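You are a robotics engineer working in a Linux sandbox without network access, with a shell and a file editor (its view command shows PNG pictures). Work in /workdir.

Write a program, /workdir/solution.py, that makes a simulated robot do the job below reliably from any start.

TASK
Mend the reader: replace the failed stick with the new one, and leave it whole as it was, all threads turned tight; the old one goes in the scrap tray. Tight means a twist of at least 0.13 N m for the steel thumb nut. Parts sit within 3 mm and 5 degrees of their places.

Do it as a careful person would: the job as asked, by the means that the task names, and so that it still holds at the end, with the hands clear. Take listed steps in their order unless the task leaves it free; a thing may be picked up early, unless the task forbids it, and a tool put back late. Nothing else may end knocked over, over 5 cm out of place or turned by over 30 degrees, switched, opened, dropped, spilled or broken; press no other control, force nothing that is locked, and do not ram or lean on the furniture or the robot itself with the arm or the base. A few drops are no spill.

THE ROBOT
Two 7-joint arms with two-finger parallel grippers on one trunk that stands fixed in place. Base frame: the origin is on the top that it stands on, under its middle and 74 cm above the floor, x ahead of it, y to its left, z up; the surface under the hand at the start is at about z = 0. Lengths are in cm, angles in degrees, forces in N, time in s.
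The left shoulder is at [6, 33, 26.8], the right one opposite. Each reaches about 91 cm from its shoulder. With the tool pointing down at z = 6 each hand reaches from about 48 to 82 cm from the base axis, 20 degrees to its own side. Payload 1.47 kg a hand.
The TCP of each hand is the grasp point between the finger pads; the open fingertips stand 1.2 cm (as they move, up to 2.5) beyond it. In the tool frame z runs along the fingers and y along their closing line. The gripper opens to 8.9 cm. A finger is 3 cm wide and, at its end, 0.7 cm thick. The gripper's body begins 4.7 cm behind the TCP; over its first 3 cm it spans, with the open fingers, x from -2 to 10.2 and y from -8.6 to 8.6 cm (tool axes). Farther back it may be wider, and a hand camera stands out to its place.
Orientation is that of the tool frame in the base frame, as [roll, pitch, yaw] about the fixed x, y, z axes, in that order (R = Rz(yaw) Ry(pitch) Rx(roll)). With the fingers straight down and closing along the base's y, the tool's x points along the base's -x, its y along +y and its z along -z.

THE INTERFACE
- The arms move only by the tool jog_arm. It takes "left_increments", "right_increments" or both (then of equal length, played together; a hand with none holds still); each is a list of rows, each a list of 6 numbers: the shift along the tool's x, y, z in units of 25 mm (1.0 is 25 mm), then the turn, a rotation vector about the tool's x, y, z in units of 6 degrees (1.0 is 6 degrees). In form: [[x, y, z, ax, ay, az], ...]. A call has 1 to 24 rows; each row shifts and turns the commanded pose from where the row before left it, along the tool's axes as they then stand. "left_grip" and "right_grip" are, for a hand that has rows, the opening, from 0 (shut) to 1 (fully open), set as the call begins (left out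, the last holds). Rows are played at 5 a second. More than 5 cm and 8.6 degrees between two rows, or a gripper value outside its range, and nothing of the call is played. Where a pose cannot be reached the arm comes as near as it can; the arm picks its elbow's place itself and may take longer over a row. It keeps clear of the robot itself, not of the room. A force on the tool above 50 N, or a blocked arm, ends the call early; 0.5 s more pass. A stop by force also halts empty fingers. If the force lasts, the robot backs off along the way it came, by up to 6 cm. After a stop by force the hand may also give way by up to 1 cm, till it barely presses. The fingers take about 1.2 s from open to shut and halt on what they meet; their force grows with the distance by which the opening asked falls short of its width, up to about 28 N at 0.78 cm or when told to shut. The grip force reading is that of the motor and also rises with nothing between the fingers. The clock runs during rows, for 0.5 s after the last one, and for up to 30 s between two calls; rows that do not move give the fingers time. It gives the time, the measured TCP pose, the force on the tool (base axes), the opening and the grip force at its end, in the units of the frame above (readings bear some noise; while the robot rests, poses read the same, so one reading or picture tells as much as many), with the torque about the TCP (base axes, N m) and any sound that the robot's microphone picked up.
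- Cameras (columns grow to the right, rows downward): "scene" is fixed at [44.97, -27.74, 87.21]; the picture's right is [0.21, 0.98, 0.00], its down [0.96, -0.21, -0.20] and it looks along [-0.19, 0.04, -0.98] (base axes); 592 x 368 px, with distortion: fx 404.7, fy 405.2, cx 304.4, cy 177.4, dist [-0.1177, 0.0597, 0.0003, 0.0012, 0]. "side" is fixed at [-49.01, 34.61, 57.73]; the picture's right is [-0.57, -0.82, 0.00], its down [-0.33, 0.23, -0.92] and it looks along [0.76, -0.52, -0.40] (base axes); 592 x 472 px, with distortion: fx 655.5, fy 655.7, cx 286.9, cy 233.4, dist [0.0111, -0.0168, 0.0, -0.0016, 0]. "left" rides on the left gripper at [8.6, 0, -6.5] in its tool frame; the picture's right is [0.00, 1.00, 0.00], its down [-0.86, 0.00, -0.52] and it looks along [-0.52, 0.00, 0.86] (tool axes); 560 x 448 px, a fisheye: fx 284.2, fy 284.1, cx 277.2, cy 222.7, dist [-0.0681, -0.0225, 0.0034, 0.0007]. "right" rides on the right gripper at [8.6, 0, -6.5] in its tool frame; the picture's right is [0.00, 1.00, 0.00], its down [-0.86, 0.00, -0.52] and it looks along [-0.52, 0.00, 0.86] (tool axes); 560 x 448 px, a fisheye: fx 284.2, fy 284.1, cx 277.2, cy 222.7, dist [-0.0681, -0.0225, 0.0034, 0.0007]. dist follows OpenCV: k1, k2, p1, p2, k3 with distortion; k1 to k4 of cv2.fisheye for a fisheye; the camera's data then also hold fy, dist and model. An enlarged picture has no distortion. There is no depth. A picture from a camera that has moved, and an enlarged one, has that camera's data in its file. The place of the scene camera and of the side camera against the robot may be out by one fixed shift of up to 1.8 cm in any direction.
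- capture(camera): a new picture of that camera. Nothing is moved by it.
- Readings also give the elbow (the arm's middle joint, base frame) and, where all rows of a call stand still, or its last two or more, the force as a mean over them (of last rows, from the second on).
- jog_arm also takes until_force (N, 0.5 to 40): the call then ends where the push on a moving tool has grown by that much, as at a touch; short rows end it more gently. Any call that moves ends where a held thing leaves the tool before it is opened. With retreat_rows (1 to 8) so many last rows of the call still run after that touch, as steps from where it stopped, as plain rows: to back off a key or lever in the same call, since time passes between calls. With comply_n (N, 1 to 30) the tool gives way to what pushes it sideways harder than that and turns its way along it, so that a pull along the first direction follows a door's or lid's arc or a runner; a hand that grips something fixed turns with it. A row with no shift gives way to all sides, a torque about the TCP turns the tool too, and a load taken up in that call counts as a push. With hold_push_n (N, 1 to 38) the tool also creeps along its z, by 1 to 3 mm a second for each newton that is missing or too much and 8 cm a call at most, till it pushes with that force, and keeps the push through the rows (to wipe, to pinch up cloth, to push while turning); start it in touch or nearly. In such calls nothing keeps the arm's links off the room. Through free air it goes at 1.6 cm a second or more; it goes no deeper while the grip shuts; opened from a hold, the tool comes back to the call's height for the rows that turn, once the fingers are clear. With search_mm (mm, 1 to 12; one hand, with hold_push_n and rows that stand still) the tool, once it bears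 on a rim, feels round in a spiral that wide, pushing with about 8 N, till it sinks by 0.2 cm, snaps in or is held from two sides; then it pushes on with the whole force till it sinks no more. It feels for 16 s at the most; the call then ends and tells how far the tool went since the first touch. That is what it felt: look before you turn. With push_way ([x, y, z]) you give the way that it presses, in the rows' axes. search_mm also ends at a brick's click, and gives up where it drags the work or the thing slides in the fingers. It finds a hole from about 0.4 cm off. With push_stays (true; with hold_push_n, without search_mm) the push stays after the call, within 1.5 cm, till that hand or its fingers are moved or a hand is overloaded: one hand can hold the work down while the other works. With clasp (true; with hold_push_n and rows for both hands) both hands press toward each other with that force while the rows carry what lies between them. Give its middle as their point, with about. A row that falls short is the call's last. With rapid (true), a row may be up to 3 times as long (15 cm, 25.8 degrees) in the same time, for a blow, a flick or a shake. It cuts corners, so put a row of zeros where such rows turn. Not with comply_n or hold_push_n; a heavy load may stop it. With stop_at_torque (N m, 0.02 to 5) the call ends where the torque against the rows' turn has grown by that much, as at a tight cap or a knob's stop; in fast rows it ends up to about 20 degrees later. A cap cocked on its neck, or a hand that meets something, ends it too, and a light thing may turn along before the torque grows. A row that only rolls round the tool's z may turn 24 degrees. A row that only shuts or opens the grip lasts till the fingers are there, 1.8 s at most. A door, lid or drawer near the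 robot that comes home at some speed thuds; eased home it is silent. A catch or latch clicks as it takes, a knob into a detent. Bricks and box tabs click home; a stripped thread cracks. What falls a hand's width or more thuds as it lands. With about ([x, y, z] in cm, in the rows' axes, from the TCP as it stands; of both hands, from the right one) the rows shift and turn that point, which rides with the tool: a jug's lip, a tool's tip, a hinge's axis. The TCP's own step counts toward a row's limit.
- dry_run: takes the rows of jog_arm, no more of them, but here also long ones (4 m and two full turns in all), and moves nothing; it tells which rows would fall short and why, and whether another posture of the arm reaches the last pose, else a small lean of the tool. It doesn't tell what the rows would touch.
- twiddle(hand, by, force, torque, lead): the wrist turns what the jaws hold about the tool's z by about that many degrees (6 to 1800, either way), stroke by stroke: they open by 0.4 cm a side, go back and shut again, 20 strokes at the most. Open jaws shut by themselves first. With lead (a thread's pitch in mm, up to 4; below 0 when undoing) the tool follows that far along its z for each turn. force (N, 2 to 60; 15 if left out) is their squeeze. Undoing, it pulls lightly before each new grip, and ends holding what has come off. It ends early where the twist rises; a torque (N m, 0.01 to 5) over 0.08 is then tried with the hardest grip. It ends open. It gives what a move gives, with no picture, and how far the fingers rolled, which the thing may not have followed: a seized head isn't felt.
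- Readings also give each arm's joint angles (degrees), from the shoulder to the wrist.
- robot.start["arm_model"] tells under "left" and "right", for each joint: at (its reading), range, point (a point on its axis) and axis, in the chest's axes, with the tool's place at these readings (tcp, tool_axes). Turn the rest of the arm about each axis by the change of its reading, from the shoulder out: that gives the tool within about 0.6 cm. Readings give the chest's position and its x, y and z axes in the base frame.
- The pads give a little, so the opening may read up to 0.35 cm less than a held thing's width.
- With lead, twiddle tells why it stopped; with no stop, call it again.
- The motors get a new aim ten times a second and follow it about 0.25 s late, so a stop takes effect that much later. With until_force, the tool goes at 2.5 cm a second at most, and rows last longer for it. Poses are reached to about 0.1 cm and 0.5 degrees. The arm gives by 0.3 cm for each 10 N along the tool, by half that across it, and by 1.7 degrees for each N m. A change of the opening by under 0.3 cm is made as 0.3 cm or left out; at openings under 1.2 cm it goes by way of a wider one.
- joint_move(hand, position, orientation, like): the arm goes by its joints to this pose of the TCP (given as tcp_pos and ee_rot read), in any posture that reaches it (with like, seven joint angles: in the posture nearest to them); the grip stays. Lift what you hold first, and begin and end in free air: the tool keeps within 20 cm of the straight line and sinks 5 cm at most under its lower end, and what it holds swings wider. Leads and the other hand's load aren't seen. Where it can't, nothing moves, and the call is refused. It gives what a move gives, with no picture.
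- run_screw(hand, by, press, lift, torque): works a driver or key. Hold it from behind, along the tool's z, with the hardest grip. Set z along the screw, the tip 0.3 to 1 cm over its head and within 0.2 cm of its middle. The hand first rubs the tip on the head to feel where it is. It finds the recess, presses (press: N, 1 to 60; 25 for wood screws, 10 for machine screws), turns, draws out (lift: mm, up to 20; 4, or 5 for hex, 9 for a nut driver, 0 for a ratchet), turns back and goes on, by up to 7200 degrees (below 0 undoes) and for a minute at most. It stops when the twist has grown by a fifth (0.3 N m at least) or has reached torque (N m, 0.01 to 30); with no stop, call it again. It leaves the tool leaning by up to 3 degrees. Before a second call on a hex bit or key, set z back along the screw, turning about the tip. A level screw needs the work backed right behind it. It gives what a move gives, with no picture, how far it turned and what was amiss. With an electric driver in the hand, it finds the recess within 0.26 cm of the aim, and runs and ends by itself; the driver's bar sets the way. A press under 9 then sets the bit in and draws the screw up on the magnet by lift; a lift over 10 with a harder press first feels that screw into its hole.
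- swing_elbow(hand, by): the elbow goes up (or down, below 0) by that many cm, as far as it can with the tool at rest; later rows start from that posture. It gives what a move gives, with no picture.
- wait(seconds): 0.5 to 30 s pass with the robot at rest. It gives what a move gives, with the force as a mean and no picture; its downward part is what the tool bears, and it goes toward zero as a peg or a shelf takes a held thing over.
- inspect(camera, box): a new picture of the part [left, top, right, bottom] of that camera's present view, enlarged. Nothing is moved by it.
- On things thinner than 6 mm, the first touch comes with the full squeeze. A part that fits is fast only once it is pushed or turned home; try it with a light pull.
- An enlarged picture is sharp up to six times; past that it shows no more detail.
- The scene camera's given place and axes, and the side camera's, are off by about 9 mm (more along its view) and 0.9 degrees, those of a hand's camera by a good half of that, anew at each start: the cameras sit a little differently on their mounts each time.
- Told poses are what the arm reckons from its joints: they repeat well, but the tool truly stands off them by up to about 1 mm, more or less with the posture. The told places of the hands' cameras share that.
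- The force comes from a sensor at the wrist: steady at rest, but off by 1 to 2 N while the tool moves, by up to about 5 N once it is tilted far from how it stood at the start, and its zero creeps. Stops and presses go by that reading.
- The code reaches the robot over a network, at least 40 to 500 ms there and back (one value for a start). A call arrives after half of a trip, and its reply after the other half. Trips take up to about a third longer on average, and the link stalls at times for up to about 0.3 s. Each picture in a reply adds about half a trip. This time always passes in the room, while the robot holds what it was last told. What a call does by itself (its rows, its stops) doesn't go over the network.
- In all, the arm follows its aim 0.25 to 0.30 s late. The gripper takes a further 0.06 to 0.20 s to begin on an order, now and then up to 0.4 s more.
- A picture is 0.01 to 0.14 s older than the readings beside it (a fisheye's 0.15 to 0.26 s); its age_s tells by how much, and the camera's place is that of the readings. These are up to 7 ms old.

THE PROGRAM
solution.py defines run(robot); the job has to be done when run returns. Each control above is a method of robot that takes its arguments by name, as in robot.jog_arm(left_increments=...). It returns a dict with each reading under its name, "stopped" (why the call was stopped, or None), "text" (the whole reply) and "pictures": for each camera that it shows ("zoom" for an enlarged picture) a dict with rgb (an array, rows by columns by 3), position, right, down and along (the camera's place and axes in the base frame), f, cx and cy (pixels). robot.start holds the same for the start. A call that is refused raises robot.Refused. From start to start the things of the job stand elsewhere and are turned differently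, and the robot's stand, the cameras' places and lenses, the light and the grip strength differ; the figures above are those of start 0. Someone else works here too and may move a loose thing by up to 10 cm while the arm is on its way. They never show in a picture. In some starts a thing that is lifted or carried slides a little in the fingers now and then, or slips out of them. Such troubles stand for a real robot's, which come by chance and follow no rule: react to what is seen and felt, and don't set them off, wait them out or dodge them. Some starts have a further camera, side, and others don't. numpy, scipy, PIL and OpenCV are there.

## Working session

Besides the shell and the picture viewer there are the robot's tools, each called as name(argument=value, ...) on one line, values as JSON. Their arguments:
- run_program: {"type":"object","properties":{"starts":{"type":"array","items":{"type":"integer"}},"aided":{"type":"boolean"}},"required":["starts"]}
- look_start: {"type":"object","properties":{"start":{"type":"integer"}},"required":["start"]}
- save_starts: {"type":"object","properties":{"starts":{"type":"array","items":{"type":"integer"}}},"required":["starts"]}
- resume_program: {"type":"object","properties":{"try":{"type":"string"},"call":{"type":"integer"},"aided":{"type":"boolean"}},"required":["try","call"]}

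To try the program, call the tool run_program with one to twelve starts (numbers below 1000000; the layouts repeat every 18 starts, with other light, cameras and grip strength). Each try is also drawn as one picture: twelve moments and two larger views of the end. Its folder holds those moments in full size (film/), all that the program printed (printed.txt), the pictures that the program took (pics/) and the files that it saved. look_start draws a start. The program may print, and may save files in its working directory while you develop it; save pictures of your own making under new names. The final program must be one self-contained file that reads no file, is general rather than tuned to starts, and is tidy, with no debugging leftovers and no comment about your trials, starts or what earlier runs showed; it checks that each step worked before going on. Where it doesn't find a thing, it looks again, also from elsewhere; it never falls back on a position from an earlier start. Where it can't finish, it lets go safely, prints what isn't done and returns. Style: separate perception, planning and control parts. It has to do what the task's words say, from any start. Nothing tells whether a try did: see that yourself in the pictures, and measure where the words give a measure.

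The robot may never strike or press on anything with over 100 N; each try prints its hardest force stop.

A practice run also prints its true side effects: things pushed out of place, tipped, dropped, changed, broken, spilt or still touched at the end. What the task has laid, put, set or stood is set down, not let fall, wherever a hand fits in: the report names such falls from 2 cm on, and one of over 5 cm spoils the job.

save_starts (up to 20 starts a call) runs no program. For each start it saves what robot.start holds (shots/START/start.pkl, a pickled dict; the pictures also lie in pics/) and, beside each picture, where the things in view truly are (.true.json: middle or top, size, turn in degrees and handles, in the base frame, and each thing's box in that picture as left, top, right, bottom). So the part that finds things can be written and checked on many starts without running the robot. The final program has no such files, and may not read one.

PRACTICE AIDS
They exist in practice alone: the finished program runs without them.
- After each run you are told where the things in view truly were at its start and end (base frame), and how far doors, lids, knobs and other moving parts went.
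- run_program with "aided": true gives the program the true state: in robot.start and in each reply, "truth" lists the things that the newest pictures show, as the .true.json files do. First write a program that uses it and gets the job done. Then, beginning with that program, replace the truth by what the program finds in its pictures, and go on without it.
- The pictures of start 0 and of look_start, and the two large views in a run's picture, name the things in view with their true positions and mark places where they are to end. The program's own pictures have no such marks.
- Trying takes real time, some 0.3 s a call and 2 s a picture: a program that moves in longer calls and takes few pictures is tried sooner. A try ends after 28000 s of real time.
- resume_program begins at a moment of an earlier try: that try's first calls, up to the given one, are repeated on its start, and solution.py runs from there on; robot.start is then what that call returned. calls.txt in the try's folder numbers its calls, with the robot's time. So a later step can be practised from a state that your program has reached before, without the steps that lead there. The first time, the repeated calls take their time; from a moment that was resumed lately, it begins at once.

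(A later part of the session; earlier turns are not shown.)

```bash
cd /workdir && cat src/27_world.py src/30_arms.py src/33_planner.py
```

```text
Place = collections.namedtuple("Place", "parent offset cost", defaults=[0.0])    # where a part may be put


class World:
    """Where everything is.  Each thing stands on the table or rides on another thing or a hand."""

    def __init__(self):
        self.places = {}

    def put(self, name, pose, parent=None):
        """Notes a thing's pose, given in its parent's frame if it has one."""
        self.places[name] = parent, pose

    def move(self, name, pose):
        """Notes a thing's pose in the base frame; it keeps its parent."""
        parent = self.parent(name)
        self.put(name, pose if parent is None else inverse(self.pose(parent)) @ pose, parent)

    def at(self, place):
        parent, offset = place[:2]
        return offset if parent is None else self.pose(parent) @ offset

    def pose(self, name):
        return self.at(self.places[name])

    def knows(self, name):
        return name in self.places and (self.parent(name) is None or self.knows(self.parent(name)))

    def parent(self, name):
        return self.places[name][0]

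    def offset(self, name):
        return self.places[name][1]

    def riders(self, name):
        return [rider for rider, (parent, _) in self.places.items() if parent == name]

    def root(self, name):
        parent = self.parent(name)
        return name if parent is None else self.root(parent)

    def things(self, without=()):
        return [name for name in self.places if name in SHAPES and name not in without and self.knows(name)]

    def shape(self, name):
        """A thing's shape together with all that rides on it."""
        whole = copy.deepcopy(SHAPES[name])
        for rider in self.riders(name):
            whole.add(SHAPES[rider], self.offset(rider))
        return whole

    def solids(self, without=()):
        return [solid.moved(self.pose(name)) for name in self.things(without) for solid in SHAPES[name].solids]


class Floor:
    """A map of the table from above: where it is bare and how high the other things may stand."""

    SLOPE, UNSEEN_THINGS, LOW_THINGS, TALL_THINGS = 2.6, 5.5, 11.5, 27.0

    def __init__(self):
        self.grid = Grid((-12, -85), (80, 60), 0.4)
        self.forget()

    def forget(self):
        self.known = np.zeros(self.grid.shape, bool)
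        self.clutter = np.zeros(self.grid.shape, bool)
        self.heights = np.full(self.grid.shape, self.UNSEEN_THINGS, np.float32)

    def update(self, view, world):
        """Takes in what an overhead view shows of the table between the known things."""
        grid = self.grid
        colours, shown = grid.picture(view, 0.0)
        hidden = np.zeros(grid.shape, np.uint8)
        for name in world.things():
            corners = carry(world.pose(name), SHAPES[name].corners())
            cast = view.eye + (corners - view.eye) * view.eye[2] / (view.eye[2] - corners[:, 2:])
            grid.fill(hidden, np.vstack([corners, cast]), 1)
        seen = shown & (grid.grown(hidden, 1.6) == 0)
        near = seen & (np.linalg.norm(grid.points() - place_of(world.pose("reader")), axis=2) < 22)
        if near.sum() < 500:
            return
        marked, bright = self.marks(colours, near)
        filled = grid.closed(marked & seen, 8) & bright & seen      # blank paper between printed marks
        closed = grid.closed(marked & seen | filled, 2.8)
        self.clutter[seen] = closed[seen]
        self.known |= seen
        paper = cv2.GaussianBlur(filled.astype(np.float32), (0, 0), 3.5 / grid.step) > 0.5
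        limit = np.where(grid.grown(paper, 4) > 0, self.TALL_THINGS, self.LOW_THINGS)
        heights = np.minimum(self.clutter * (1.5 + self.SLOPE * self.depth(self.clutter)), limit)
        self.heights[shown] = heights[shown]

    def marks(self, colours, near):
        """Which cells look like neither table nor mat, and which are bright."""
        logs = np.log(colours + 12)
        warmth, greenness = logs[..., 0] - logs[..., 2], logs[..., 1] - logs[..., [0, 2]].mean(2)
        warmth = warmth - np.percentile(warmth[near], 55)
        greenness = greenness - np.median(greenness[near])
        light = logs.mean(2) - np.percentile(logs.mean(2)[near], 35)
        strokes = cv2.morphologyEx(light.astype(np.float32), cv2.MORPH_BLACKHAT, self.grid.disc(1.2))
        marked = (warmth > 0.2) | (warmth < -0.62) | (np.abs(greenness) > 0.12) | (light < -0.8) | (strokes > 0.17)
        return marked, (light > 0.1) & (np.abs(warmth) < 0.2)

    def least_known(self, middle):
        """Places about the middle, those first near which the most is unseen."""
        places = Grid(middle - 30, middle + 31, 15).points().reshape(-1, 3)
        distances = np.linalg.norm(places - middle, axis=1)
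        unseen = self.grid.read(cv2.blur((~self.known).astype(np.float32), (45, 45)), places)
        return [places[k] for k in np.argsort(distances / 60 - np.sqrt(np.maximum(unseen, 0))) if distances[k] < 35]

    def block(self, points):
        """Notes that something stands under these points."""
        layer = np.zeros(self.grid.shape, np.float32)
        self.grid.fill(layer, points, 1)
        self.clutter |= layer > 0

    def depth(self, mask):
        """How far each cell lies inside the mask."""
        return self.grid.step * cv2.distanceTransform(mask.astype(np.uint8), cv2.DIST_L2, 5)

    def terrain(self, world, without=()):
        """The height of all that stands on the table."""
        heights = self.heights.copy()
        for name in world.things(without):
            if world.root(name) not in HANDS:
                corners, layer = carry(world.pose(name), SHAPES[name].corners()), np.zeros_like(heights)
                self.grid.fill(layer, corners, corners[:, 2].max())
                heights = np.maximum(heights, layer)
        return heights


# ======================================================================================
# Planning
# ======================================================================================

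# The robot as spheres.  Arm: (joint, {joint: cm along its axis}, radius).  Others: (x, y, z, radius).
COLUMN = [(0, {0: -24}, 6.3), (0, {0: -16}, 5.3), (0, {0: -8}, 5.6)]
UPPER_ARM = [(0, {}, 5.3), (0, {1: 7.5}, 5.3), (0, {1: 7.5, 2: 10}, 5.3), (0, {2: 12}, 5.3), (0, {2: 20}, 5.0)]
FOREARM = [(2, {}, 5.0), (3, {}, 5.0), (3, {3: -6.5}, 5.0), (4, {4: -34, 3: -5}, 5.0), (4, {4: -29}, 5.0),
           (4, {4: -22}, 4.7), (4, {4: -15}, 4.7), (4, {4: -8, 5: -5}, 4.0)]
WRIST = [(4, {5: -6.5}, 4.5), (4, {}, 4.7), (6, {6: -9}, 4.5), (6, {6: -3}, 4.3)]
HAND = np.array([(0, 0, -11, 5.3), (0, 0, -5.5, 5.5), (0, 0, 0, 2.5), (9.3, 0, -8.6, 2.8), (-4.5, 0, -10.6, 2.8)])
MAST = np.array([(0, 0, 4, 5.5), (4.5, 0, 9.3, 3.5), (-7, 0, 9.3, 4.5)]
                + [(-0.22 * (z - 10), 0, z, 2.8) for z in range(12, 66, 5)] + [(-12, 0, 74, 12)])
HAND_BODY = np.unique(np.vstack([box_edges(box, 2.5) for box in hand_boxes(4.0)[4:-1]]), axis=0)


def gaps(first, second):
    """The least gap between two sets of spheres (..., n, 4) and (..., m, 4)."""
    first, second = first[..., :, None, :], second[..., None, :, :]
    between_middles = np.linalg.norm(first[..., :3] - second[..., :3], axis=-1)
    return (between_middles - first[..., 3] - second[..., 3]).min((-1, -2))


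def tightness(room, enough, none):
    """A cost that is 0 with enough room, 1 with none, and grows on from there."""
    return np.maximum((enough - room) / (enough - none), 0) ** 2


class Chain:
    """An arm's kinematics, for many postures (n, 7) at once."""

    def __init__(self, model, chest):
        self.at, (self.low, self.high) = np.array(model["at"]), np.array(model["range"]).T
        self.points = np.array(model["point"]) + chest
        self.axes = unit(np.array(model["axis"]))
        self.side = np.sign(self.axes[0, 2])    # one arm is the other's mirror image
        self.tool = shift(*(np.array(model["tcp"]) + chest))
        self.tool[:3, :3] = Rotation.from_matrix(np.transpose(model["tool_axes"])).as_matrix()
        self.shoulder = self.points[0]

    def forward(self, joints):
        """The tool poses, and a point and an axis for each joint."""
        pose = np.tile(np.eye(4), (len(joints), 1, 1))
        points, axes = [], []
        for point, axis, angles in zip(self.points, self.axes, np.radians(joints - self.at).T):
            points.append(pose[:, :3, :3] @ point + pose[:, :3, 3])
            axes.append(pose[:, :3, :3] @ axis)
            cross = np.cross(np.eye(3), axis)
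            link = np.tile(np.eye(4), (len(joints), 1, 1))
            link[:, :3, :3] += np.multiply.outer(np.sin(angles), cross)
            link[:, :3, :3] += np.multiply.outer(1 - np.cos(angles), cross @ cross)
            link[:, :3, 3] = point - link[:, :3, :3] @ point
            pose = pose @ link
        return pose @ self.tool, np.stack(points, 1), np.stack(axes, 1)

    @staticmethod
    def jacobian(tools, points, axes):
        return np.concatenate([np.cross(axes, tools[:, None, :3, 3] - points) / 25, axes], 2).transpose(0, 2, 1)

    def solve(self, joints, goals, steps, free=False):
        """Moves the postures toward the goals; also gives how far they miss, in cm.

        free: the joints may pass their limits on the way, as when a posture is sought afresh.
        """
        for step in range(steps + 1):
            tools, points, axes = self.forward(joints)
            turns = Rotation.from_matrix(goals[:, :3, :3] @ tools[:, :3, :3].transpose(0, 2, 1)).as_rotvec()
            errors = np.c_[(goals[:, :3, 3] - tools[:, :3, 3]) / 25, turns]
            if step == steps:
                return joints, 25 * np.linalg.norm(errors, axis=1)
            rates = self.jacobian(tools, points, axes)
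            if not free:
                rates = rates * ramp(np.minimum(joints - self.low, self.high - joints), -3, 12)[:, None] ** 0.5
            square = rates @ rates.transpose(0, 2, 1) + 1e-3 * np.eye(6)
            change = np.degrees(rates.transpose(0, 2, 1) @ np.linalg.solve(square, errors[..., None]))[..., 0]
            joints = joints + change * np.minimum(1, 35 / (np.abs(change).max(1, keepdims=True) + 1e-9))
            joints = wrap(joints - 2) + 2 if free else np.clip(joints, self.low, self.high)

    def seeds(self, goals, count, random):
        """Postures, elbow up, from which to seek each goal: (goals, count, 7)."""
        bearing = np.degrees(np.arctan2(*(goals[:, 1::-1, 3] - self.shoulder[1::-1]).T))
        seeds = random.uniform([-50, -30, -70, 60, -175, -40, -175], [50, 60, 70, 165, 175, 110, 175],
                               (len(goals), count, 7))
        seeds[:, ::2, 4] /= 4
        seeds[..., 0] += self.side * bearing[:, None]
        return seeds

    def spheres(self, tools, points, axes):
        arm = [np.c_[points[:, joint] + sum(self.side * length * axes[:, k] for k, length in along.items()),
                     np.full(len(tools), radius)] for joint, along, radius in COLUMN + UPPER_ARM + FOREARM + WRIST]
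        hand = [np.c_[tools[:, :3, :3] @ sphere[:3] + tools[:, :3, 3], np.full(len(tools), sphere[3])]
                for sphere in HAND]
        return np.stack(arm + hand, 1)

    def body(self, joints):
        return self.spheres(*self.forward(np.array([joints], float)))[0]


def sweeps(shoulder, starts, goals, count):
    """Paths from starts to goals that arc about the shoulder: (2, n, count, 4, 4).

    The first set spins the tool the shorter way against the arm, the second the other way.
    """
    def polar(poses):
        x, y = (poses[:, :2, 3] - shoulder[:2]).T
        return np.c_[np.hypot(x, y), np.degrees(np.arctan2(y, x)), poses[:, 2, 3]]

    def heading(poses):
        return np.degrees(np.arctan2(poses[:, 1, 0], poses[:, 0, 0]))

    def about_z(angles):
        return Rotation.from_rotvec(np.outer(np.radians(angles), [0, 0, 1]))

    first, change = polar(starts), polar(goals) - polar(starts)
    short = wrap(heading(goals) - heading(starts) - change[:, 1])
    begin, end = Rotation.from_matrix(starts[:, :3, :3]), Rotation.from_matrix(goals[:, :3, :3])
    lean = ((about_z(change[:, 1] + short) * begin).inv() * end).as_rotvec()
    paths = np.tile(np.eye(4), (2, len(starts), count, 1, 1))
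    for k, share in enumerate(np.linspace(0, 1, count)):
        radius, bearing, z = (first + share * change).T
        paths[:, :, k, :3, 3] = np.c_[shoulder[0] + radius * np.cos(np.radians(bearing)),
                                      shoulder[1] + radius * np.sin(np.radians(bearing)), z]
        for way, spin in enumerate((short, short - np.where(short > 0, 360, -360))):
            rotation = about_z(share * (change[:, 1] + spin)) * begin * Rotation.from_rotvec(share * lean)
            paths[way, :, k, :3, :3] = rotation.as_matrix()
    return paths


def lifted(poses, height):
    """The poses, raised to this height where they are lower."""
    poses = np.array(poses)
    poses[..., 2, 3] = np.maximum(poses[..., 2, 3], height)
    return poses


def hand_gap(first, first_opening, second, second_opening):
    """The least distance between two hands, near enough."""
    def one_way(pose, opening, other, other_opening):
        points = carry(inverse(other) @ pose, hand_points(opening))
        return min(Solid.box(*box).distance(points).min() for box in hand_boxes(other_opening))

    return min(one_way(first, first_opening, second, second_opening),
               one_way(second, second_opening, first, first_opening))


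class Planner:
    """Chooses hands, postures and paths.  A cost under 2 is easy, one over 10 is not to be tried."""

    JUMP, IMPOSSIBLE = 3.0, 25.0    # the costs of a move by joints, and beyond which nothing is tried
    SAFE_HEIGHT = 34.0              # over everything on the table
    STRAY_HEIGHT = 2.4              # of a loose thing that may have been moved unseen
    SHYNESS = 2.0                   # the robot keeps an arm so far from the other one

    def __init__(self, arms, world, floor):
        self.arms, self.world, self.floor = arms, world, floor
        self.random = np.random.default_rng(0)
        self.ground = self.wide_ground = None
        self.dead_ends = {hand: [] for hand in HANDS}      # tool poses that a hand failed to get to
        self.refresh()
        self.resting = {hand: arms[hand].chain.body(self.postures(hand, [self.rest_pose(hand)], MAST)[0][0])
                        for hand in HANDS}

    def refresh(self):
        terrain = self.floor.terrain(self.world)
        self.ground, self.wide_ground = self.floor.grid.grown(terrain, 0.8), self.floor.grid.grown(terrain, 4)

    def rest_pose(self, hand):
        """Behind the shoulder, and so far out that the elbow leans away from the table."""
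        chain = self.arms[hand].chain
        return shift(*chain.shoulder[:2], self.SAFE_HEIGHT) @ turn(z=-150 * chain.side) @ shift(52) @ pointing_down(0)

    def obstacles(self, hand, other_at_rest=True):
        other = self.arms[other_hand(hand)]
        body = self.resting[other.name] if other_at_rest else other.chain.body(other.joints)
        return np.vstack([MAST, body[:-len(HAND)] + [0, 0, 0, self.SHYNESS], body[-len(HAND):]])

    def cost(self, hand, joints, obstacles, swing=0.0):
        """How awkward each posture is; swing is the roll that the wrist must have to spare."""
        chain, grid = self.arms[hand].chain, self.floor.grid
        tools, points, axes = chain.forward(joints)
        room = np.minimum(joints - chain.low, chain.high - joints)
        room[:, 6] -= swing
        rates = chain.jacobian(tools, points, axes)
        agility = np.sqrt(np.abs(np.linalg.eigvalsh(rates @ rates.transpose(0, 2, 1))[:, 0]))
        spheres = chain.spheres(tools, points, axes)
        trunk, moving = np.split(spheres, [len(COLUMN + UPPER_ARM)], 1)
        limb = moving[:, :-len(HAND)]
        body = np.einsum("nij,pj->npi", tools[:, :3, :3], HAND_BODY) + tools[:, None, :3, 3]
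        over_ground = np.minimum((limb[..., 2] - limb[..., 3] - grid.read(self.wide_ground, limb)).min(1),
                                 (body[..., 2] - grid.read(self.ground, body)).min(1))
        dead_ends = sum(1 * (np.linalg.norm((tools - pose)[:, :3] * [5, 0, 0, 1], axis=(1, 2)) < 4)
                        for pose in self.dead_ends[hand])
        return (2 * tightness(room, 20, 3).sum(1) + 10 * tightness(room, 4, 0).sum(1) + 10 * dead_ends
                + 2 * tightness(agility, 0.25, 0.08) + 2 * tightness(joints[:, 3], 72, 45)
                + 4 * tightness(gaps(spheres[:, len(COLUMN):], obstacles), 4, 0)
                + 4 * tightness(gaps(moving[:, len(FOREARM):], trunk), 4, 0)
                + 3 * tightness(over_ground, 2, -1)
                + 0.4 * (joints[:, 2] / 90) ** 2
                + 5 * ramp(np.abs(joints[:, 4]), 70, 120) + 4 * ramp(joints[:, 5], 18, -6))   # the wrist would flip

    def postures(self, hand, goals, obstacles, swing=0.0, count=20):
        """The best posture for each goal, and its cost."""
        chain, goals = self.arms[hand].chain, np.array(goals)
        seeds = chain.seeds(goals, count, self.random).reshape(-1, 7)
        joints, misses = chain.solve(seeds, np.repeat(goals, count, 0), 14, free=True)
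        costs = (self.cost(hand, joints, obstacles, swing) + 100 * ramp(misses, 0.2, 1)).reshape(-1, count)
        best = costs.argmin(1)
        return joints.reshape(-1, count, 7)[np.arange(len(goals)), best], costs.min(1)

    def ease_of(self, tools):
        """The cost of each tool pose for the hand that reaches it better."""
        return np.min([self.postures(hand, tools, self.obstacles(hand))[1] for hand in HANDS], 0)

    def follow(self, hand, joints, paths, obstacles, swing=0.0):
        """The cost of following each path (n, count, 4, 4) from each posture, and the postures at the end."""
        chain, worst = self.arms[hand].chain, np.zeros(len(joints))
        begin = self.cost(hand, joints, obstacles)
        for k in range(paths.shape[1]):
            joints, misses = chain.solve(joints, paths[:, k], 3)
            on_the_way = 0.6 * (self.cost(hand, joints, obstacles) - begin) + 100 * ramp(misses, 0.5, 1.5)
            worst = np.maximum(worst, on_the_way)
        return np.maximum(worst, self.cost(hand, joints, obstacles, swing)), joints

    def onward(self, hand, joints, starts, goals, swing=0.0):
        """The cost of going on from each start, in that posture, to its goal, over the low things."""
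        paths = sweeps(self.arms[hand].chain.shoulder, lifted(starts, 10), lifted(goals, 10), 10)
        paths = np.concatenate([paths, np.broadcast_to(goals[:, None], (2, len(goals), 1, 4, 4))], 2)
        costs, _ = self.follow(hand, np.tile(joints, (2, 1)), np.concatenate(paths), self.obstacles(hand), swing)
        return costs.reshape(2, -1).min(0)

    def choose_visit(self, tools, hands=HANDS, swing=0.0, goals=None, goal_swing=0.0, extra=0.0):
        """The hand and the index of the best of these tool poses.

        goals: for each tool pose, the tool poses one of which has to be reached next, with their costs.
        """
        self.refresh()
        tools, choices = np.array(tools), []
        for hand in hands:
            arm = self.arms[hand]
            joints, costs = self.postures(hand, tools, self.obstacles(hand), swing)
            costs = costs + extra + 0.6 * ramp(np.abs(joints - arm.joints).max(1), 30, 180)
            costs += 0.8 * (arm.at_rest and not self.arms[other_hand(hand)].at_rest)
            for index in np.argsort(costs)[:6]:
                later = 0.0
                if goals is not None and costs[index] < self.IMPOSSIBLE:
                    later = self.goal_costs(hand, joints[index], tools[index], *goals(index), goal_swing).min()
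                choices.append((costs[index] + later, hand, index))
        cost, hand, index = min(choices)
        if cost > self.IMPOSSIBLE:
            raise Unreachable("no hand reaches there")
        return hand, index

    def goal_costs(self, hand, joints, start, goals, extra, swing):
        count = len(goals)
        costs = self.onward(hand, np.tile(joints, (count, 1)), np.tile(start, (count, 1, 1)), goals, swing)
        if costs.min() > 2 * self.JUMP:
            costs = np.minimum(costs, self.postures(hand, goals, self.obstacles(hand), swing)[1] + 2 * self.JUMP)
        return costs + extra

    def choose_goal(self, hand, goals, extra=0.0, swing=0.0):
        """The index of the tool pose that this hand goes on to best."""
        self.refresh()
        arm = self.arms[hand]
        costs = self.goal_costs(hand, arm.joints, arm.pose, np.array(goals), extra, swing)
        if costs.min() > self.IMPOSSIBLE:
            raise Unreachable(f"the {hand} hand doesn't reach there")
        return costs.argmin()

    def choose_pair(self, holds, works):
        """The holding hand and the indices of the best pair among two lists of (pose, opening, cost)."""
        self.refresh()
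        postures = {}
        for hand in HANDS:
            chain, fixed = self.arms[hand].chain, self.obstacles(hand)[:len(MAST) + len(COLUMN) + 1]
            for role, options in (("hold", holds), ("work", works)):
                joints, costs = self.postures(hand, [option[0] for option in options], fixed)
                postures[hand, role] = chain.spheres(*chain.forward(joints)), costs + [o[2] for o in options]
        ranked = []
        for hand in HANDS:
            (first, first_costs), (second, second_costs) = postures[hand, "hold"], postures[other_hand(hand), "work"]
            limb = -len(HAND)
            room = np.minimum(gaps(first[:, None, :limb], second[None]), gaps(first[:, None], second[None, :, :limb]))
            costs = first_costs[:, None] + second_costs[None] + 4 * tightness(room - self.SHYNESS, 3, -1)
            ranked += [(cost, hand, *pair) for pair, cost in np.ndenumerate(costs)]
        best = (self.IMPOSSIBLE,)
        for cost, hand, hold, work in sorted(ranked):
            if cost >= best[0]:
                break
            gap = hand_gap(*holds[hold][:2], *works[work][:2])
            best = min(best, (cost + 6 * tightness(gap, 1.8, 0.7), hand, hold, work))
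        if len(best) == 1:
            raise Failure("the hands can't work there together")
        return best[1:]

    def calibration_poses(self, hand, reader):
        """Five tool poses over the reader, spread in roll and place, that the hand reaches with ease."""
        self.refresh()
        outward = place_of(reader)[:2] - self.arms[hand].chain.shoulder[:2]
        reach = np.linalg.norm(outward)
        middle = place_of(reader)[:2] + outward / reach * np.clip(np.clip(reach, 34, 60) - reach, -8, 8)
        pattern = [shift(y=y) @ pointing_down(roll) for roll, y in ((-60, 0), (-10, 6), (0, 0), (10, -6), (60, 0))]
        bearing = np.degrees(np.arctan2(outward[1], outward[0]))
        sets = np.array([[flat(*middle, 14, bearing + azimuth) @ pose for pose in pattern] for azimuth in (0, -45, 45)])
        costs = self.postures(hand, np.concatenate(sets), self.obstacles(hand))[1].reshape(len(sets), -1)
        return sets[(costs.max(1) + [0, 0.5, 0.5]).argmin()]

    def clear_height(self, hand, path):
        """The tool height at which the hand and its load pass over all things along the path."""
        points = [hand_points(self.arms[hand].opening)]
        for name in self.world.riders(hand):
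            points.append(carry(self.world.offset(name), np.vstack([SHAPES[name].points, SHAPES[name].corners()])))
        points = np.einsum("nij,pj->npi", path[:, :3, :3], np.vstack(points))
        ground = np.maximum(self.floor.grid.read(self.ground, points + path[:, None, :3, 3]), self.STRAY_HEIGHT)
        return (ground - points[..., 2]).max() + 1.0

    def station(self, hand, pose):
        """An upright tool pose high over this one, at an easy distance from the shoulder."""
        shoulder = self.arms[hand].chain.shoulder[:2]
        outward = pose[:2, 3] - shoulder
        place = shoulder + unit(outward) * np.clip(np.linalg.norm(outward), 30, 48)
        return shift(*place, self.SAFE_HEIGHT) @ pointing_down(yaw_of(pose))

    def approach(self, hand, goal, swing=0.0):
        """The station over a goal, the posture there that leads to the goal's best, and the cost of that."""
        obstacles, station = self.obstacles(hand, other_at_rest=False), self.station(hand, goal)
        posture, cost = self.postures(hand, [goal], obstacles, swing, count=60)
        way_up = sweeps(self.arms[hand].chain.shoulder, goal[None], station[None], 16)[0]
        return station, self.follow(hand, posture, way_up, obstacles)[1][0], cost[0]

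    def route(self, hand, goal, then, swing=0.0):
        """The best path to the goal after which the pose `then` can follow, and its cost."""
        self.refresh()
        arm, shoulder = self.arms[hand], self.arms[hand].chain.shoulder
        arcs = []
        for way, direct in enumerate(sweeps(shoulder, arm.pose[None], goal[None], 50)[:, 0]):
            least = self.clear_height(hand, direct)
            arcs += [sweeps(shoulder, lifted([arm.pose], height), lifted([goal], height), 37)[way, 0]
                     for height in (least, least + 10, self.SAFE_HEIGHT + 8)]
        paths = np.array([[*arc[::2], (arc[-1] + goal) / 2, goal, then] for arc in arcs])
        costs, _ = self.follow(hand, np.tile(arm.joints, (len(paths), 1)), paths,
                               self.obstacles(hand, other_at_rest=False), swing)
        costs += np.tile([0, 0.7, 1.4], 2) + np.repeat([0, 0.5], 3)
        arc = arcs[costs.argmin()]
        length, angle = np.sum([apart(*pair) for pair in zip(arc, arc[1:])], 0)
        rows = max(length / 3.2, angle / 7)
        arc = arc[::next((skip for skip in (36, 18, 12, 9, 6, 4, 3, 2) if 36 / skip >= rows), 1)]
        return [arc[0], *arc, arc[-1], goal], costs.min() + 8 * ramp(length, 60, 100)
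```

```bash
cd /workdir && cat src/36_grasps.py src/40_arm.py
```

```text
Grasp = collections.namedtuple("Grasp", "height width opening back tilts")
NUT_GRASP = Grasp(height=0.33, width=2.1, opening=3.2, back=0.0, tilts=(0,))
STICK_GRASP = Grasp(height=0.18, width=2.2, opening=3.2, back=0.0, tilts=(0, -14, 14))
GRASPS = {"hood": Grasp(height=1.1, width=4.8, opening=6.2, back=0.0, tilts=(0, -18, 18)),
          "heat sink": Grasp(height=0.25, width=4.4, opening=6.0, back=0.0, tilts=(0, -14, 14)),
          "plug": Grasp(height=0.22, width=1.47, opening=2.6, back=0.35, tilts=(0, -15, 15)),
          "first nut": NUT_GRASP, "second nut": NUT_GRASP, "old stick": STICK_GRASP, "new stick": STICK_GRASP}
FINGER_HALF_WIDTH = 1.5


def grasp_pose(grasp, azimuth, tilt):
    """The tool in a part's frame: jaws across the azimuth, the fingers' lowest corner at the grasp's height."""
    height = grasp.height + FINGER_HALF_WIDTH * np.sin(np.radians(abs(tilt)))
    return shift(-grasp.back, 0, height) @ pointing_down(azimuth, tilt) @ shift(z=-finger_reach(grasp.width))


def grasps_of(name, azimuths=(0, 180)):
    """The ways to hold a part, each with a cost."""
    grasp = GRASPS[name]
    return [(grasp_pose(grasp, azimuth, tilt), 1.0 * (tilt != 0) + abs(wrap(2 * azimuth)) / 100)
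            for azimuth in azimuths for tilt in grasp.tilts]


def clear_of_table(tools, poses):
    """Whether each tool can bring its load to that pose, or near enough to let it go there."""
    def lowest(points):
        return (tools[:, 2, :3] @ points.T).min(1) + tools[:, 2, 3]

    return (lowest(HAND_BODY) > 0.8) & (lowest(finger_points(2.0)) > poses[:, 2, 3] - 1.15)


def fallen_grasps(name, pose, solids, random):
    """The ways to hold a part that lies anyhow among these solids: (spin of the part, grasp, cost)."""
    grasp, shape = GRASPS[name], SHAPES[name]
    if shape.repeat:
        headings = list(itertools.product((0,), (0, 180), (0, -15, 15, -30, 30)))
    else:
        level = np.degrees(np.arctan2(pose[2, 1], pose[2, 0]))
        headings = list(itertools.product(level + np.arange(0, 360, 30), (0,), range(-180, 180, 15)))
    spots = np.array(list(itertools.product(np.linspace(-2.2, 2.2, 5) if shape.repeat else (0,),   # along the part
                                            (0, -1.1, 1.1), (0.55, 0.35, 0.2, 0))))     # across the pad, and up it
    spot_costs = 0.5 * np.abs(spots[:, :2]).sum(1) + 4 * tightness(spots[:, 2], 0.45, 0)
    waist, tip = shape.corners()[:, 2].max() / 2, finger_reach(grasp.width)
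    fingers = np.vstack([finger_points(grasp.opening), finger_points(grasp.width)])
    fingers = fingers[fingers[:, 2] > tip - 3]

    def room(tools, points):
        points = np.einsum("nij,pj->npi", tools[:, :3, :3], points) + tools[:, None, :3, 3]
        return np.min([points[..., 2]] + [solid.distance(points) for solid in solids], axis=(0, 2))

    options = []
    for spin, azimuth, tilt in headings:
        frame, heading = pose @ turn(z=spin), pointing_down(azimuth, tilt)
        lean, roll = 180 - lean_of(frame @ heading), abs(frame[2, 1])
        if lean < 66 and roll < 0.65:
            grasps = np.array([shift(along, 0, waist) @ heading @ shift(x, 0, up - tip) for along, x, up in spots])
            gaps = np.minimum(room(frame @ grasps, fingers), room(frame @ grasps, HAND_BODY) - 0.6)
            costs = spot_costs + random.uniform(0, 0.7, len(gaps))
            costs += 3 * tightness(gaps, 0.35, 0.05) + 100 * (gaps < 0.05)
            if costs.min() < 100:
                options.append((turn(z=spin), grasps[costs.argmin()],
                                costs.min() + lean / 60 + 2 * roll + abs(tilt) / 30 * bool(shape.repeat)))
    if not options:
        raise Failure(f"the fingers can't get at the {name} where it lies")
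    return options


def presses(spot, sides, tilts):
    """Ways to put shut fingers on a spot of the reader, the wrist leaning to a side: (tool, opening, cost)."""
    tip = np.array([(x, y, finger_reach(0)) for x in (-FINGER_HALF_WIDTH, FINGER_HALF_WIDTH) for y in (-0.7, 0.7)])
    fingers, options = finger_points(0), []
    for side, tilt, azimuth in itertools.product(sides, tilts, range(0, 360, 45)):
        pose = turn(z=side) @ turn(y=tilt) @ pointing_down(azimuth)
        corners = carry(pose, tip)
        lowest = corners[corners[:, 2] < corners[:, 2].min() + 0.01].mean(0)
        pose = shift(*(spot - lowest)) @ pose
        if min(solid.distance(carry(pose, fingers)).min() for solid in SHAPES["reader"].solids[1:]) > 0.25:
            options.append((pose, 0.0, (tilt - tilts[0]) / 30 + 0.4 * (azimuth % 90 != 0)))
    return options


def stick_presses():
    """Ways to hold the reader down by its stick, leaning away from the plug."""
    top = SEATS["old stick"][2, 3] + STICK_HEIGHT
    return [(pose, opening, cost + tipping) for x, tipping in ((1.0, 0), (1.8, 0.5), (2.9, 2))
            for pose, opening, cost in presses((x, 0, top), (-70, -35, 0, 35, 70), (18, 27, 36))]


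def plug_presses():
    """Ways to press on the plug's head."""
    head = carry(SEATS["plug"], (0, 0, PLUG_HEIGHT + PLUG_PROUD))
    leaning = presses(head, (0, 90, 180, 270), (12,))
    return presses(head, (0,), (0,)) + [(pose, opening, cost + 1.5) for pose, opening, cost in leaning]


def plate_presses():
    """Ways to hold the reader down by a corner of its plate, leaning away from the bay."""
    return [press for end, edge in itertools.product((-1, 1), (-1, 1))
            for press in presses((8.5 * end, 2.2 * edge, PLATE_TOP),
                                 edge * (90 - end * np.array([0, 45, 90])), (10, 20, 30))]


class Parking:
    """Finds places on the bare table for the parts that come off."""

    def __init__(self, arms, world, floor):
        self.world, self.floor = world, floor
        self.shoulders = np.array([arm.chain.shoulder[:2] for arm in arms.values()])

    @staticmethod
    def footprint(name):
        reach = GRASPS[name].opening / 2 + 1.2
        fingers = box_edges(((-1.6, 1.6), (-reach, reach), (0, 0)), 1.5)
        corners = SHAPES[name].corners()
        body = box_edges([(low, high) for low, high in zip(corners.min(0), corners.max(0) * [1, 1, 0])], 1.5)
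        return np.unique(np.vstack([fingers, body]), axis=0)

    def ranked(self, name, blocked):
        """All poses with room for the part, the best first, and their costs."""
        grid, reader = self.floor.grid, self.world.pose("reader")
        room = self.floor.depth(blocked == 0)
        places = Grid(place_of(reader) - 38, place_of(reader) + 38, 1.5).points().reshape(-1, 3)
        places = places[grid.read(room, places) > 2]
        reach = np.linalg.norm(places[:, None, :2] - self.shoulders, axis=2)
        far = (0.05 * np.linalg.norm(places - place_of(reader), axis=1)
               + 2 * (tightness(reach, 28, 20) + tightness(reach, 60, 70)).min(1)       # easy for one hand
               + (tightness(reach, 24, 14) + tightness(reach, 60, 74)).max(1)           # and better for both
               + 2 * tightness(np.linalg.norm(places, axis=1), 20, 12))                 # away from the trunk
        poses, costs = [], []
        for yaw in range(-180, 180, 15 if SHAPES[name].repeat else 60):
            rotation = turn(z=yaw_of(reader) + yaw)
            gap = grid.read(room, places[:, None] + carry(rotation, self.footprint(name))).min(1)
            poses += [shift(*place) @ rotation for place in places[gap > 0.7]]
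            costs += list((far + 2 * tightness(gap, 3, 0.7) + abs(yaw) / 300)[gap > 0.7])
        if not poses:
            raise Failure(f"there is no room to put the {name} down")
        order = np.argsort(costs)
        return np.array(poses)[order], np.array(costs)[order]

    def places(self, name, count=50):
        """A spread of good places for a part that leave room for the covers still to come off."""
        floor = self.floor
        blocked = (~floor.known | floor.clutter | (floor.terrain(self.world) > 0)).astype(np.float32)
        for later in ("heat sink", "hood"):
            if later != name and self.world.parent(later) == "reader":
                best = self.ranked(later, blocked)[0][0]
                floor.grid.fill(blocked, carry(best, 1.08 * SHAPES[later].corners()), 1)
        poses, costs = self.ranked(name, blocked)
        chosen, left = [], np.ones(len(poses), bool)
        while left.any() and len(chosen) < count:
            chosen.append(left.argmax())
            offsets = poses - poses[chosen[-1]]
            left &= (np.linalg.norm(offsets[:, :2, 3], axis=1) > 5) | (np.linalg.norm(offsets[:, :2, 0], axis=1) > 0.7)
        return [Place(None, poses[k], costs[k]) for k in chosen]


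# ======================================================================================
# Control
# ======================================================================================

STILL, UP = np.zeros(6), np.array([0.0, 0.0, 1.0])


class Arm:
    """One arm with its gripper and camera.

    pose is where the tool is read to be.  aim is where it was told to be, which is what rows start from;
    the two differ by the arm's give while it is strained by a push or pull.
    """

    ROW_UNITS, FULL_OPENING = np.array([2.5, 2.5, 2.5, 6, 6, 6]), 8.9
    GIVE = 0.045    # cm for each N

    def __init__(self, robot, name, world, arms):
        self.robot, self.name, self.world, self.arms = robot, name, world, arms
        self.chain = Chain(robot.start["arm_model"][name], robot.start["chest position"])
        self.camera = Camera(robot, name, doubt=1.2)
        self.at_rest = self.strained = False
        self.read(robot.start)
        self.aim, self.free_force = self.pose, self.force
        self.mount = inverse(self.pose) @ self.camera.first.pose

    def read(self, reply):
        self.pose = shift(*reply[f"{self.name}_tcp_pos"])
        self.pose[:3, :3] = Rotation.from_euler("xyz", reply[f"{self.name}_ee_rot"], degrees=True).as_matrix()
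        self.joints = np.array(reply[f"{self.name}_joint angles"])
        self.force, self.torque = np.array(reply[f"{self.name}_force"]), np.array(reply[f"{self.name}_wrist_torque"])
        self.opening = reply[f"{self.name}_grip_width"]
        self.heard = reply.get("heard")
        self.world.put(self.name, self.pose)

    @property
    def load(self):
        """The name of the part in the fingers, if any."""
        return next(iter(self.world.riders(self.name)), None)

    def call(self, control, **arguments):
        try:
            reply = getattr(self.robot, control)(**arguments)
        except self.robot.Refused as refusal:
            raise Failure(f"the robot refused a move ({refusal})") from refusal
        for arm in self.arms.values():
            arm.read(reply)
            if reply["stopped"] and arm.strained:       # a stop gives both arms a new aim
                arm.aim = shift(*-self.GIVE * arm.push) @ arm.pose
        return reply["stopped"]

    def jog(self, steps, opening=None, **options):
        """Plays steps along the tool's axes; gives the reason if they were cut short."""
        options[f"{self.name}_increments"] = (np.array(steps) / self.ROW_UNITS).tolist()
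        if opening is not None:
            options[f"{self.name}_grip"] = float(np.clip(opening / self.FULL_OPENING, 0, 1))
        stopped = self.call("jog_arm", **options)
        self.track(functools.reduce(nudge, steps, self.aim), stopped)
        return stopped

    def track(self, aim, stopped):
        """Notes the aim after a move.  The tool stands a little off it by chance, so readings count in part."""
        if self.strained:
            self.aim = self.aim if stopped else aim
        elif not stopped and self.is_at(aim, 0.16, 0.8):
            self.aim = nudge(aim, 0.3 * between(aim, self.pose))
        else:
            self.aim = self.pose
        self.feel_load(stopped)

    def feel_load(self, stopped):
        """Raises Dropped if the fingers have closed where the load was."""
        name = self.load
        if name and stopped:
            self.call("wait", seconds=0.6)
        if name and abs(self.opening - GRASPS[name].width) > 0.4:
            self.world.put(name, levelled(self.world.pose(name)))
            self.strained = False
            self.grip(GRASPS[name].opening)
            raise Dropped(f"the {name} slipped out of the fingers")

    def grip(self, opening):
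        self.jog([STILL], opening)

    def glide(self, poses, pace=3.5, opening=None, **options):
        """Goes straight through the poses at so many cm a row; a pose given twice is a short halt."""
        steps, here = [], self.aim
        for pose in poses:
            distance, angle = apart(here, pose)
            count = int(max(distance / pace, angle / 7.5)) + 1
            way, rotation = (place_of(pose) - place_of(here)) / count, between(here, pose)[3:] / count
            for _ in range(count):
                steps.append(np.r_[way @ here[:3, :3], rotation])
                here = nudge(here, steps[-1])
        steps.append(STILL)
        for first in range(0, len(steps), 24):
            stopped = self.jog(steps[first:first + 24], opening, **options)
            if stopped:
                return stopped
        return None

    def is_at(self, pose, distance=0.6, angle=2.5):
        return bool(np.all(np.less(apart(self.pose, pose), (distance, angle))))

    def move(self, *poses, pace=3.5):
        """Goes through free air."""
        stopped = self.glide(poses, pace)
        if stopped or not self.is_at(poses[-1], 1.5, 5):
            raise Failure(f"the {self.name} arm did not get there ({stopped or 'out of reach'})")

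    def settle(self, pose):
        """Goes to a nearby pose and makes up for the small errors of the move."""
        for _ in range(3):
            if np.any(np.greater(apart(self.aim, pose), (0.035, 0.25))):
                self.move(pose, pace=1.5)

    def feel(self, pose, force, pace):
        """Goes toward a pose until it touches something; tells whether it did."""
        return self.glide([pose], pace, until_force=force) is not None

    def rise(self, height, pace=1.5):
        self.move(raised(self.aim, height), pace=pace)

    def jump(self, pose, posture):
        """Goes by the joints, which can change the arm's posture; tells whether the robot found a way."""
        angles = Rotation.from_matrix(pose[:3, :3]).as_euler("xyz", degrees=True)
        try:
            stopped = self.call("joint_move", hand=self.name, position=place_of(pose).tolist(),
                                orientation=angles.tolist(), like=np.asarray(posture).tolist())
        except Failure:
            return False
        self.track(pose, stopped)
        return not stopped

    def step_along(self, way, length):
        return np.r_[length * way @ self.pose[:3, :3], 0, 0, 0]

    @property
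    def push(self):
        """The force on the tool, less what was read when it was last known to be free."""
        return self.force - self.free_force

    def zero_force(self):
        self.free_force = self.force

    def urge(self, way, limit, travel):
        """Pushes or pulls bit by bit and gives way sideways; true once it clicks or has come so far with ease."""
        start, bearing, self.strained = place_of(self.pose), self.push, True
        for _ in range(30):
            sideways = np.cross(way, np.cross(self.push - bearing, way))
            stopped = self.jog([self.step_along(way + sideways / 6, 0.07)] * 2 + [STILL])
            resistance = -self.push @ way
            if self.heard:
                return True
            if stopped or resistance > limit or (place_of(self.pose) - start) @ way > travel:
                return not stopped and resistance < 4
        return False

    def bear(self, force):
        """Leans on what it touches; true once the tool bears this force, or at a click."""
        start, self.strained = place_of(self.pose), True
        for _ in range(16):
            surplus = self.push - force
            if np.linalg.norm(surplus) < 2.5 or self.heard:
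                return True
            step = self.step_along(unit(surplus), min(0.013 * np.linalg.norm(surplus), 0.14))
            if self.jog([step, step, STILL]) or np.linalg.norm(place_of(self.pose) - start) > 0.8:
                break
        return False

    def ease(self):
        """Takes the strain off the tool without moving it."""
        self.glide([self.pose], 0.3)
        self.strained = False

    def wiggle(self):
        """Circles on what it touches, pressing lightly, so that a part finds its hole."""
        pressed, self.strained = raised(self.aim, -0.2), True
        rings = np.vstack([polygon(0, 0, radius, 8) for radius in (0.15, 0.26)])
        self.glide([pressed] + [shift(x, y) @ pressed for x, y in rings] + [pressed])
        self.ease()


class Mover:
    """Brings the hands from place to place."""

    def __init__(self, robot):
        self.world, self.floor = World(), Floor()
        self.arms = {}
        self.arms.update({hand: Arm(robot, hand, self.world, self.arms) for hand in HANDS})
        self.planner = Planner(self.arms, self.world, self.floor)

    def travel(self, arm, goal, then=None, swing=0.0):
        """Goes over all things to the goal, in a posture from which `then` can follow; true if it got there."""
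        then = goal if then is None else then
        arm.at_rest = False
        for attempt in range(3):
            path, cost = self.planner.route(arm.name, goal, then, swing)
            station, posture, least = self.planner.approach(arm.name, then, swing)
            if attempt or cost > least + self.planner.JUMP * (2 if arm.load else 1):
                self.regroup(arm, station, posture)
                path, _ = self.planner.route(arm.name, goal, then, swing)
            if self.follow(arm, path):
                return True
        self.planner.dead_ends[arm.name].append(then)
        return False

    @staticmethod
    def follow(arm, path):
        if arm.is_at(path[-1], 0.15, 0.6):
            return True
        return not arm.glide(path, 2.2 if arm.load else 3.5) and arm.is_at(path[-1])

    def regroup(self, arm, station, posture):
        """Goes up, and by the joints to a posture high over the table."""
        above = self.planner.station(arm.name, arm.pose)
        self.follow(arm, self.planner.route(arm.name, above, above)[0])
        if not arm.jump(station, posture):
            arm.jump(*self.planner.approach(arm.name, above)[:2])
            if not arm.jump(station, posture):
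                self.follow(arm, self.planner.route(arm.name, station, station)[0])
                arm.jump(station, posture)

    def rest(self, arm):
        if not arm.at_rest and not self.travel(arm, self.planner.rest_pose(arm.name)):
            raise Failure(f"the {arm.name} arm finds no way back")
        arm.at_rest = True

    def clear_view(self):
        for arm in self.arms.values():
            self.rest(arm)

    def use(self, hand):
        """Gets the other arm out of the way."""
        self.rest(self.arms[other_hand(hand)])
        return self.arms[hand]

    def hover_over(self, place, height, azimuths=range(0, 360, 45)):
        """Brings an empty hand over a place, its camera toward one of the azimuths; gives its arm."""
        tools = [shift(*place[:2], height) @ pointing_down(azimuth) for azimuth in azimuths]
        for _ in range(3):
            hand, index = self.planner.choose_visit(tools, [hand for hand in HANDS if not self.arms[hand].load])
            if self.travel(self.use(hand), tools[index]):
                return self.arms[hand]
        raise Unreachable("no hand finds a way there")
```

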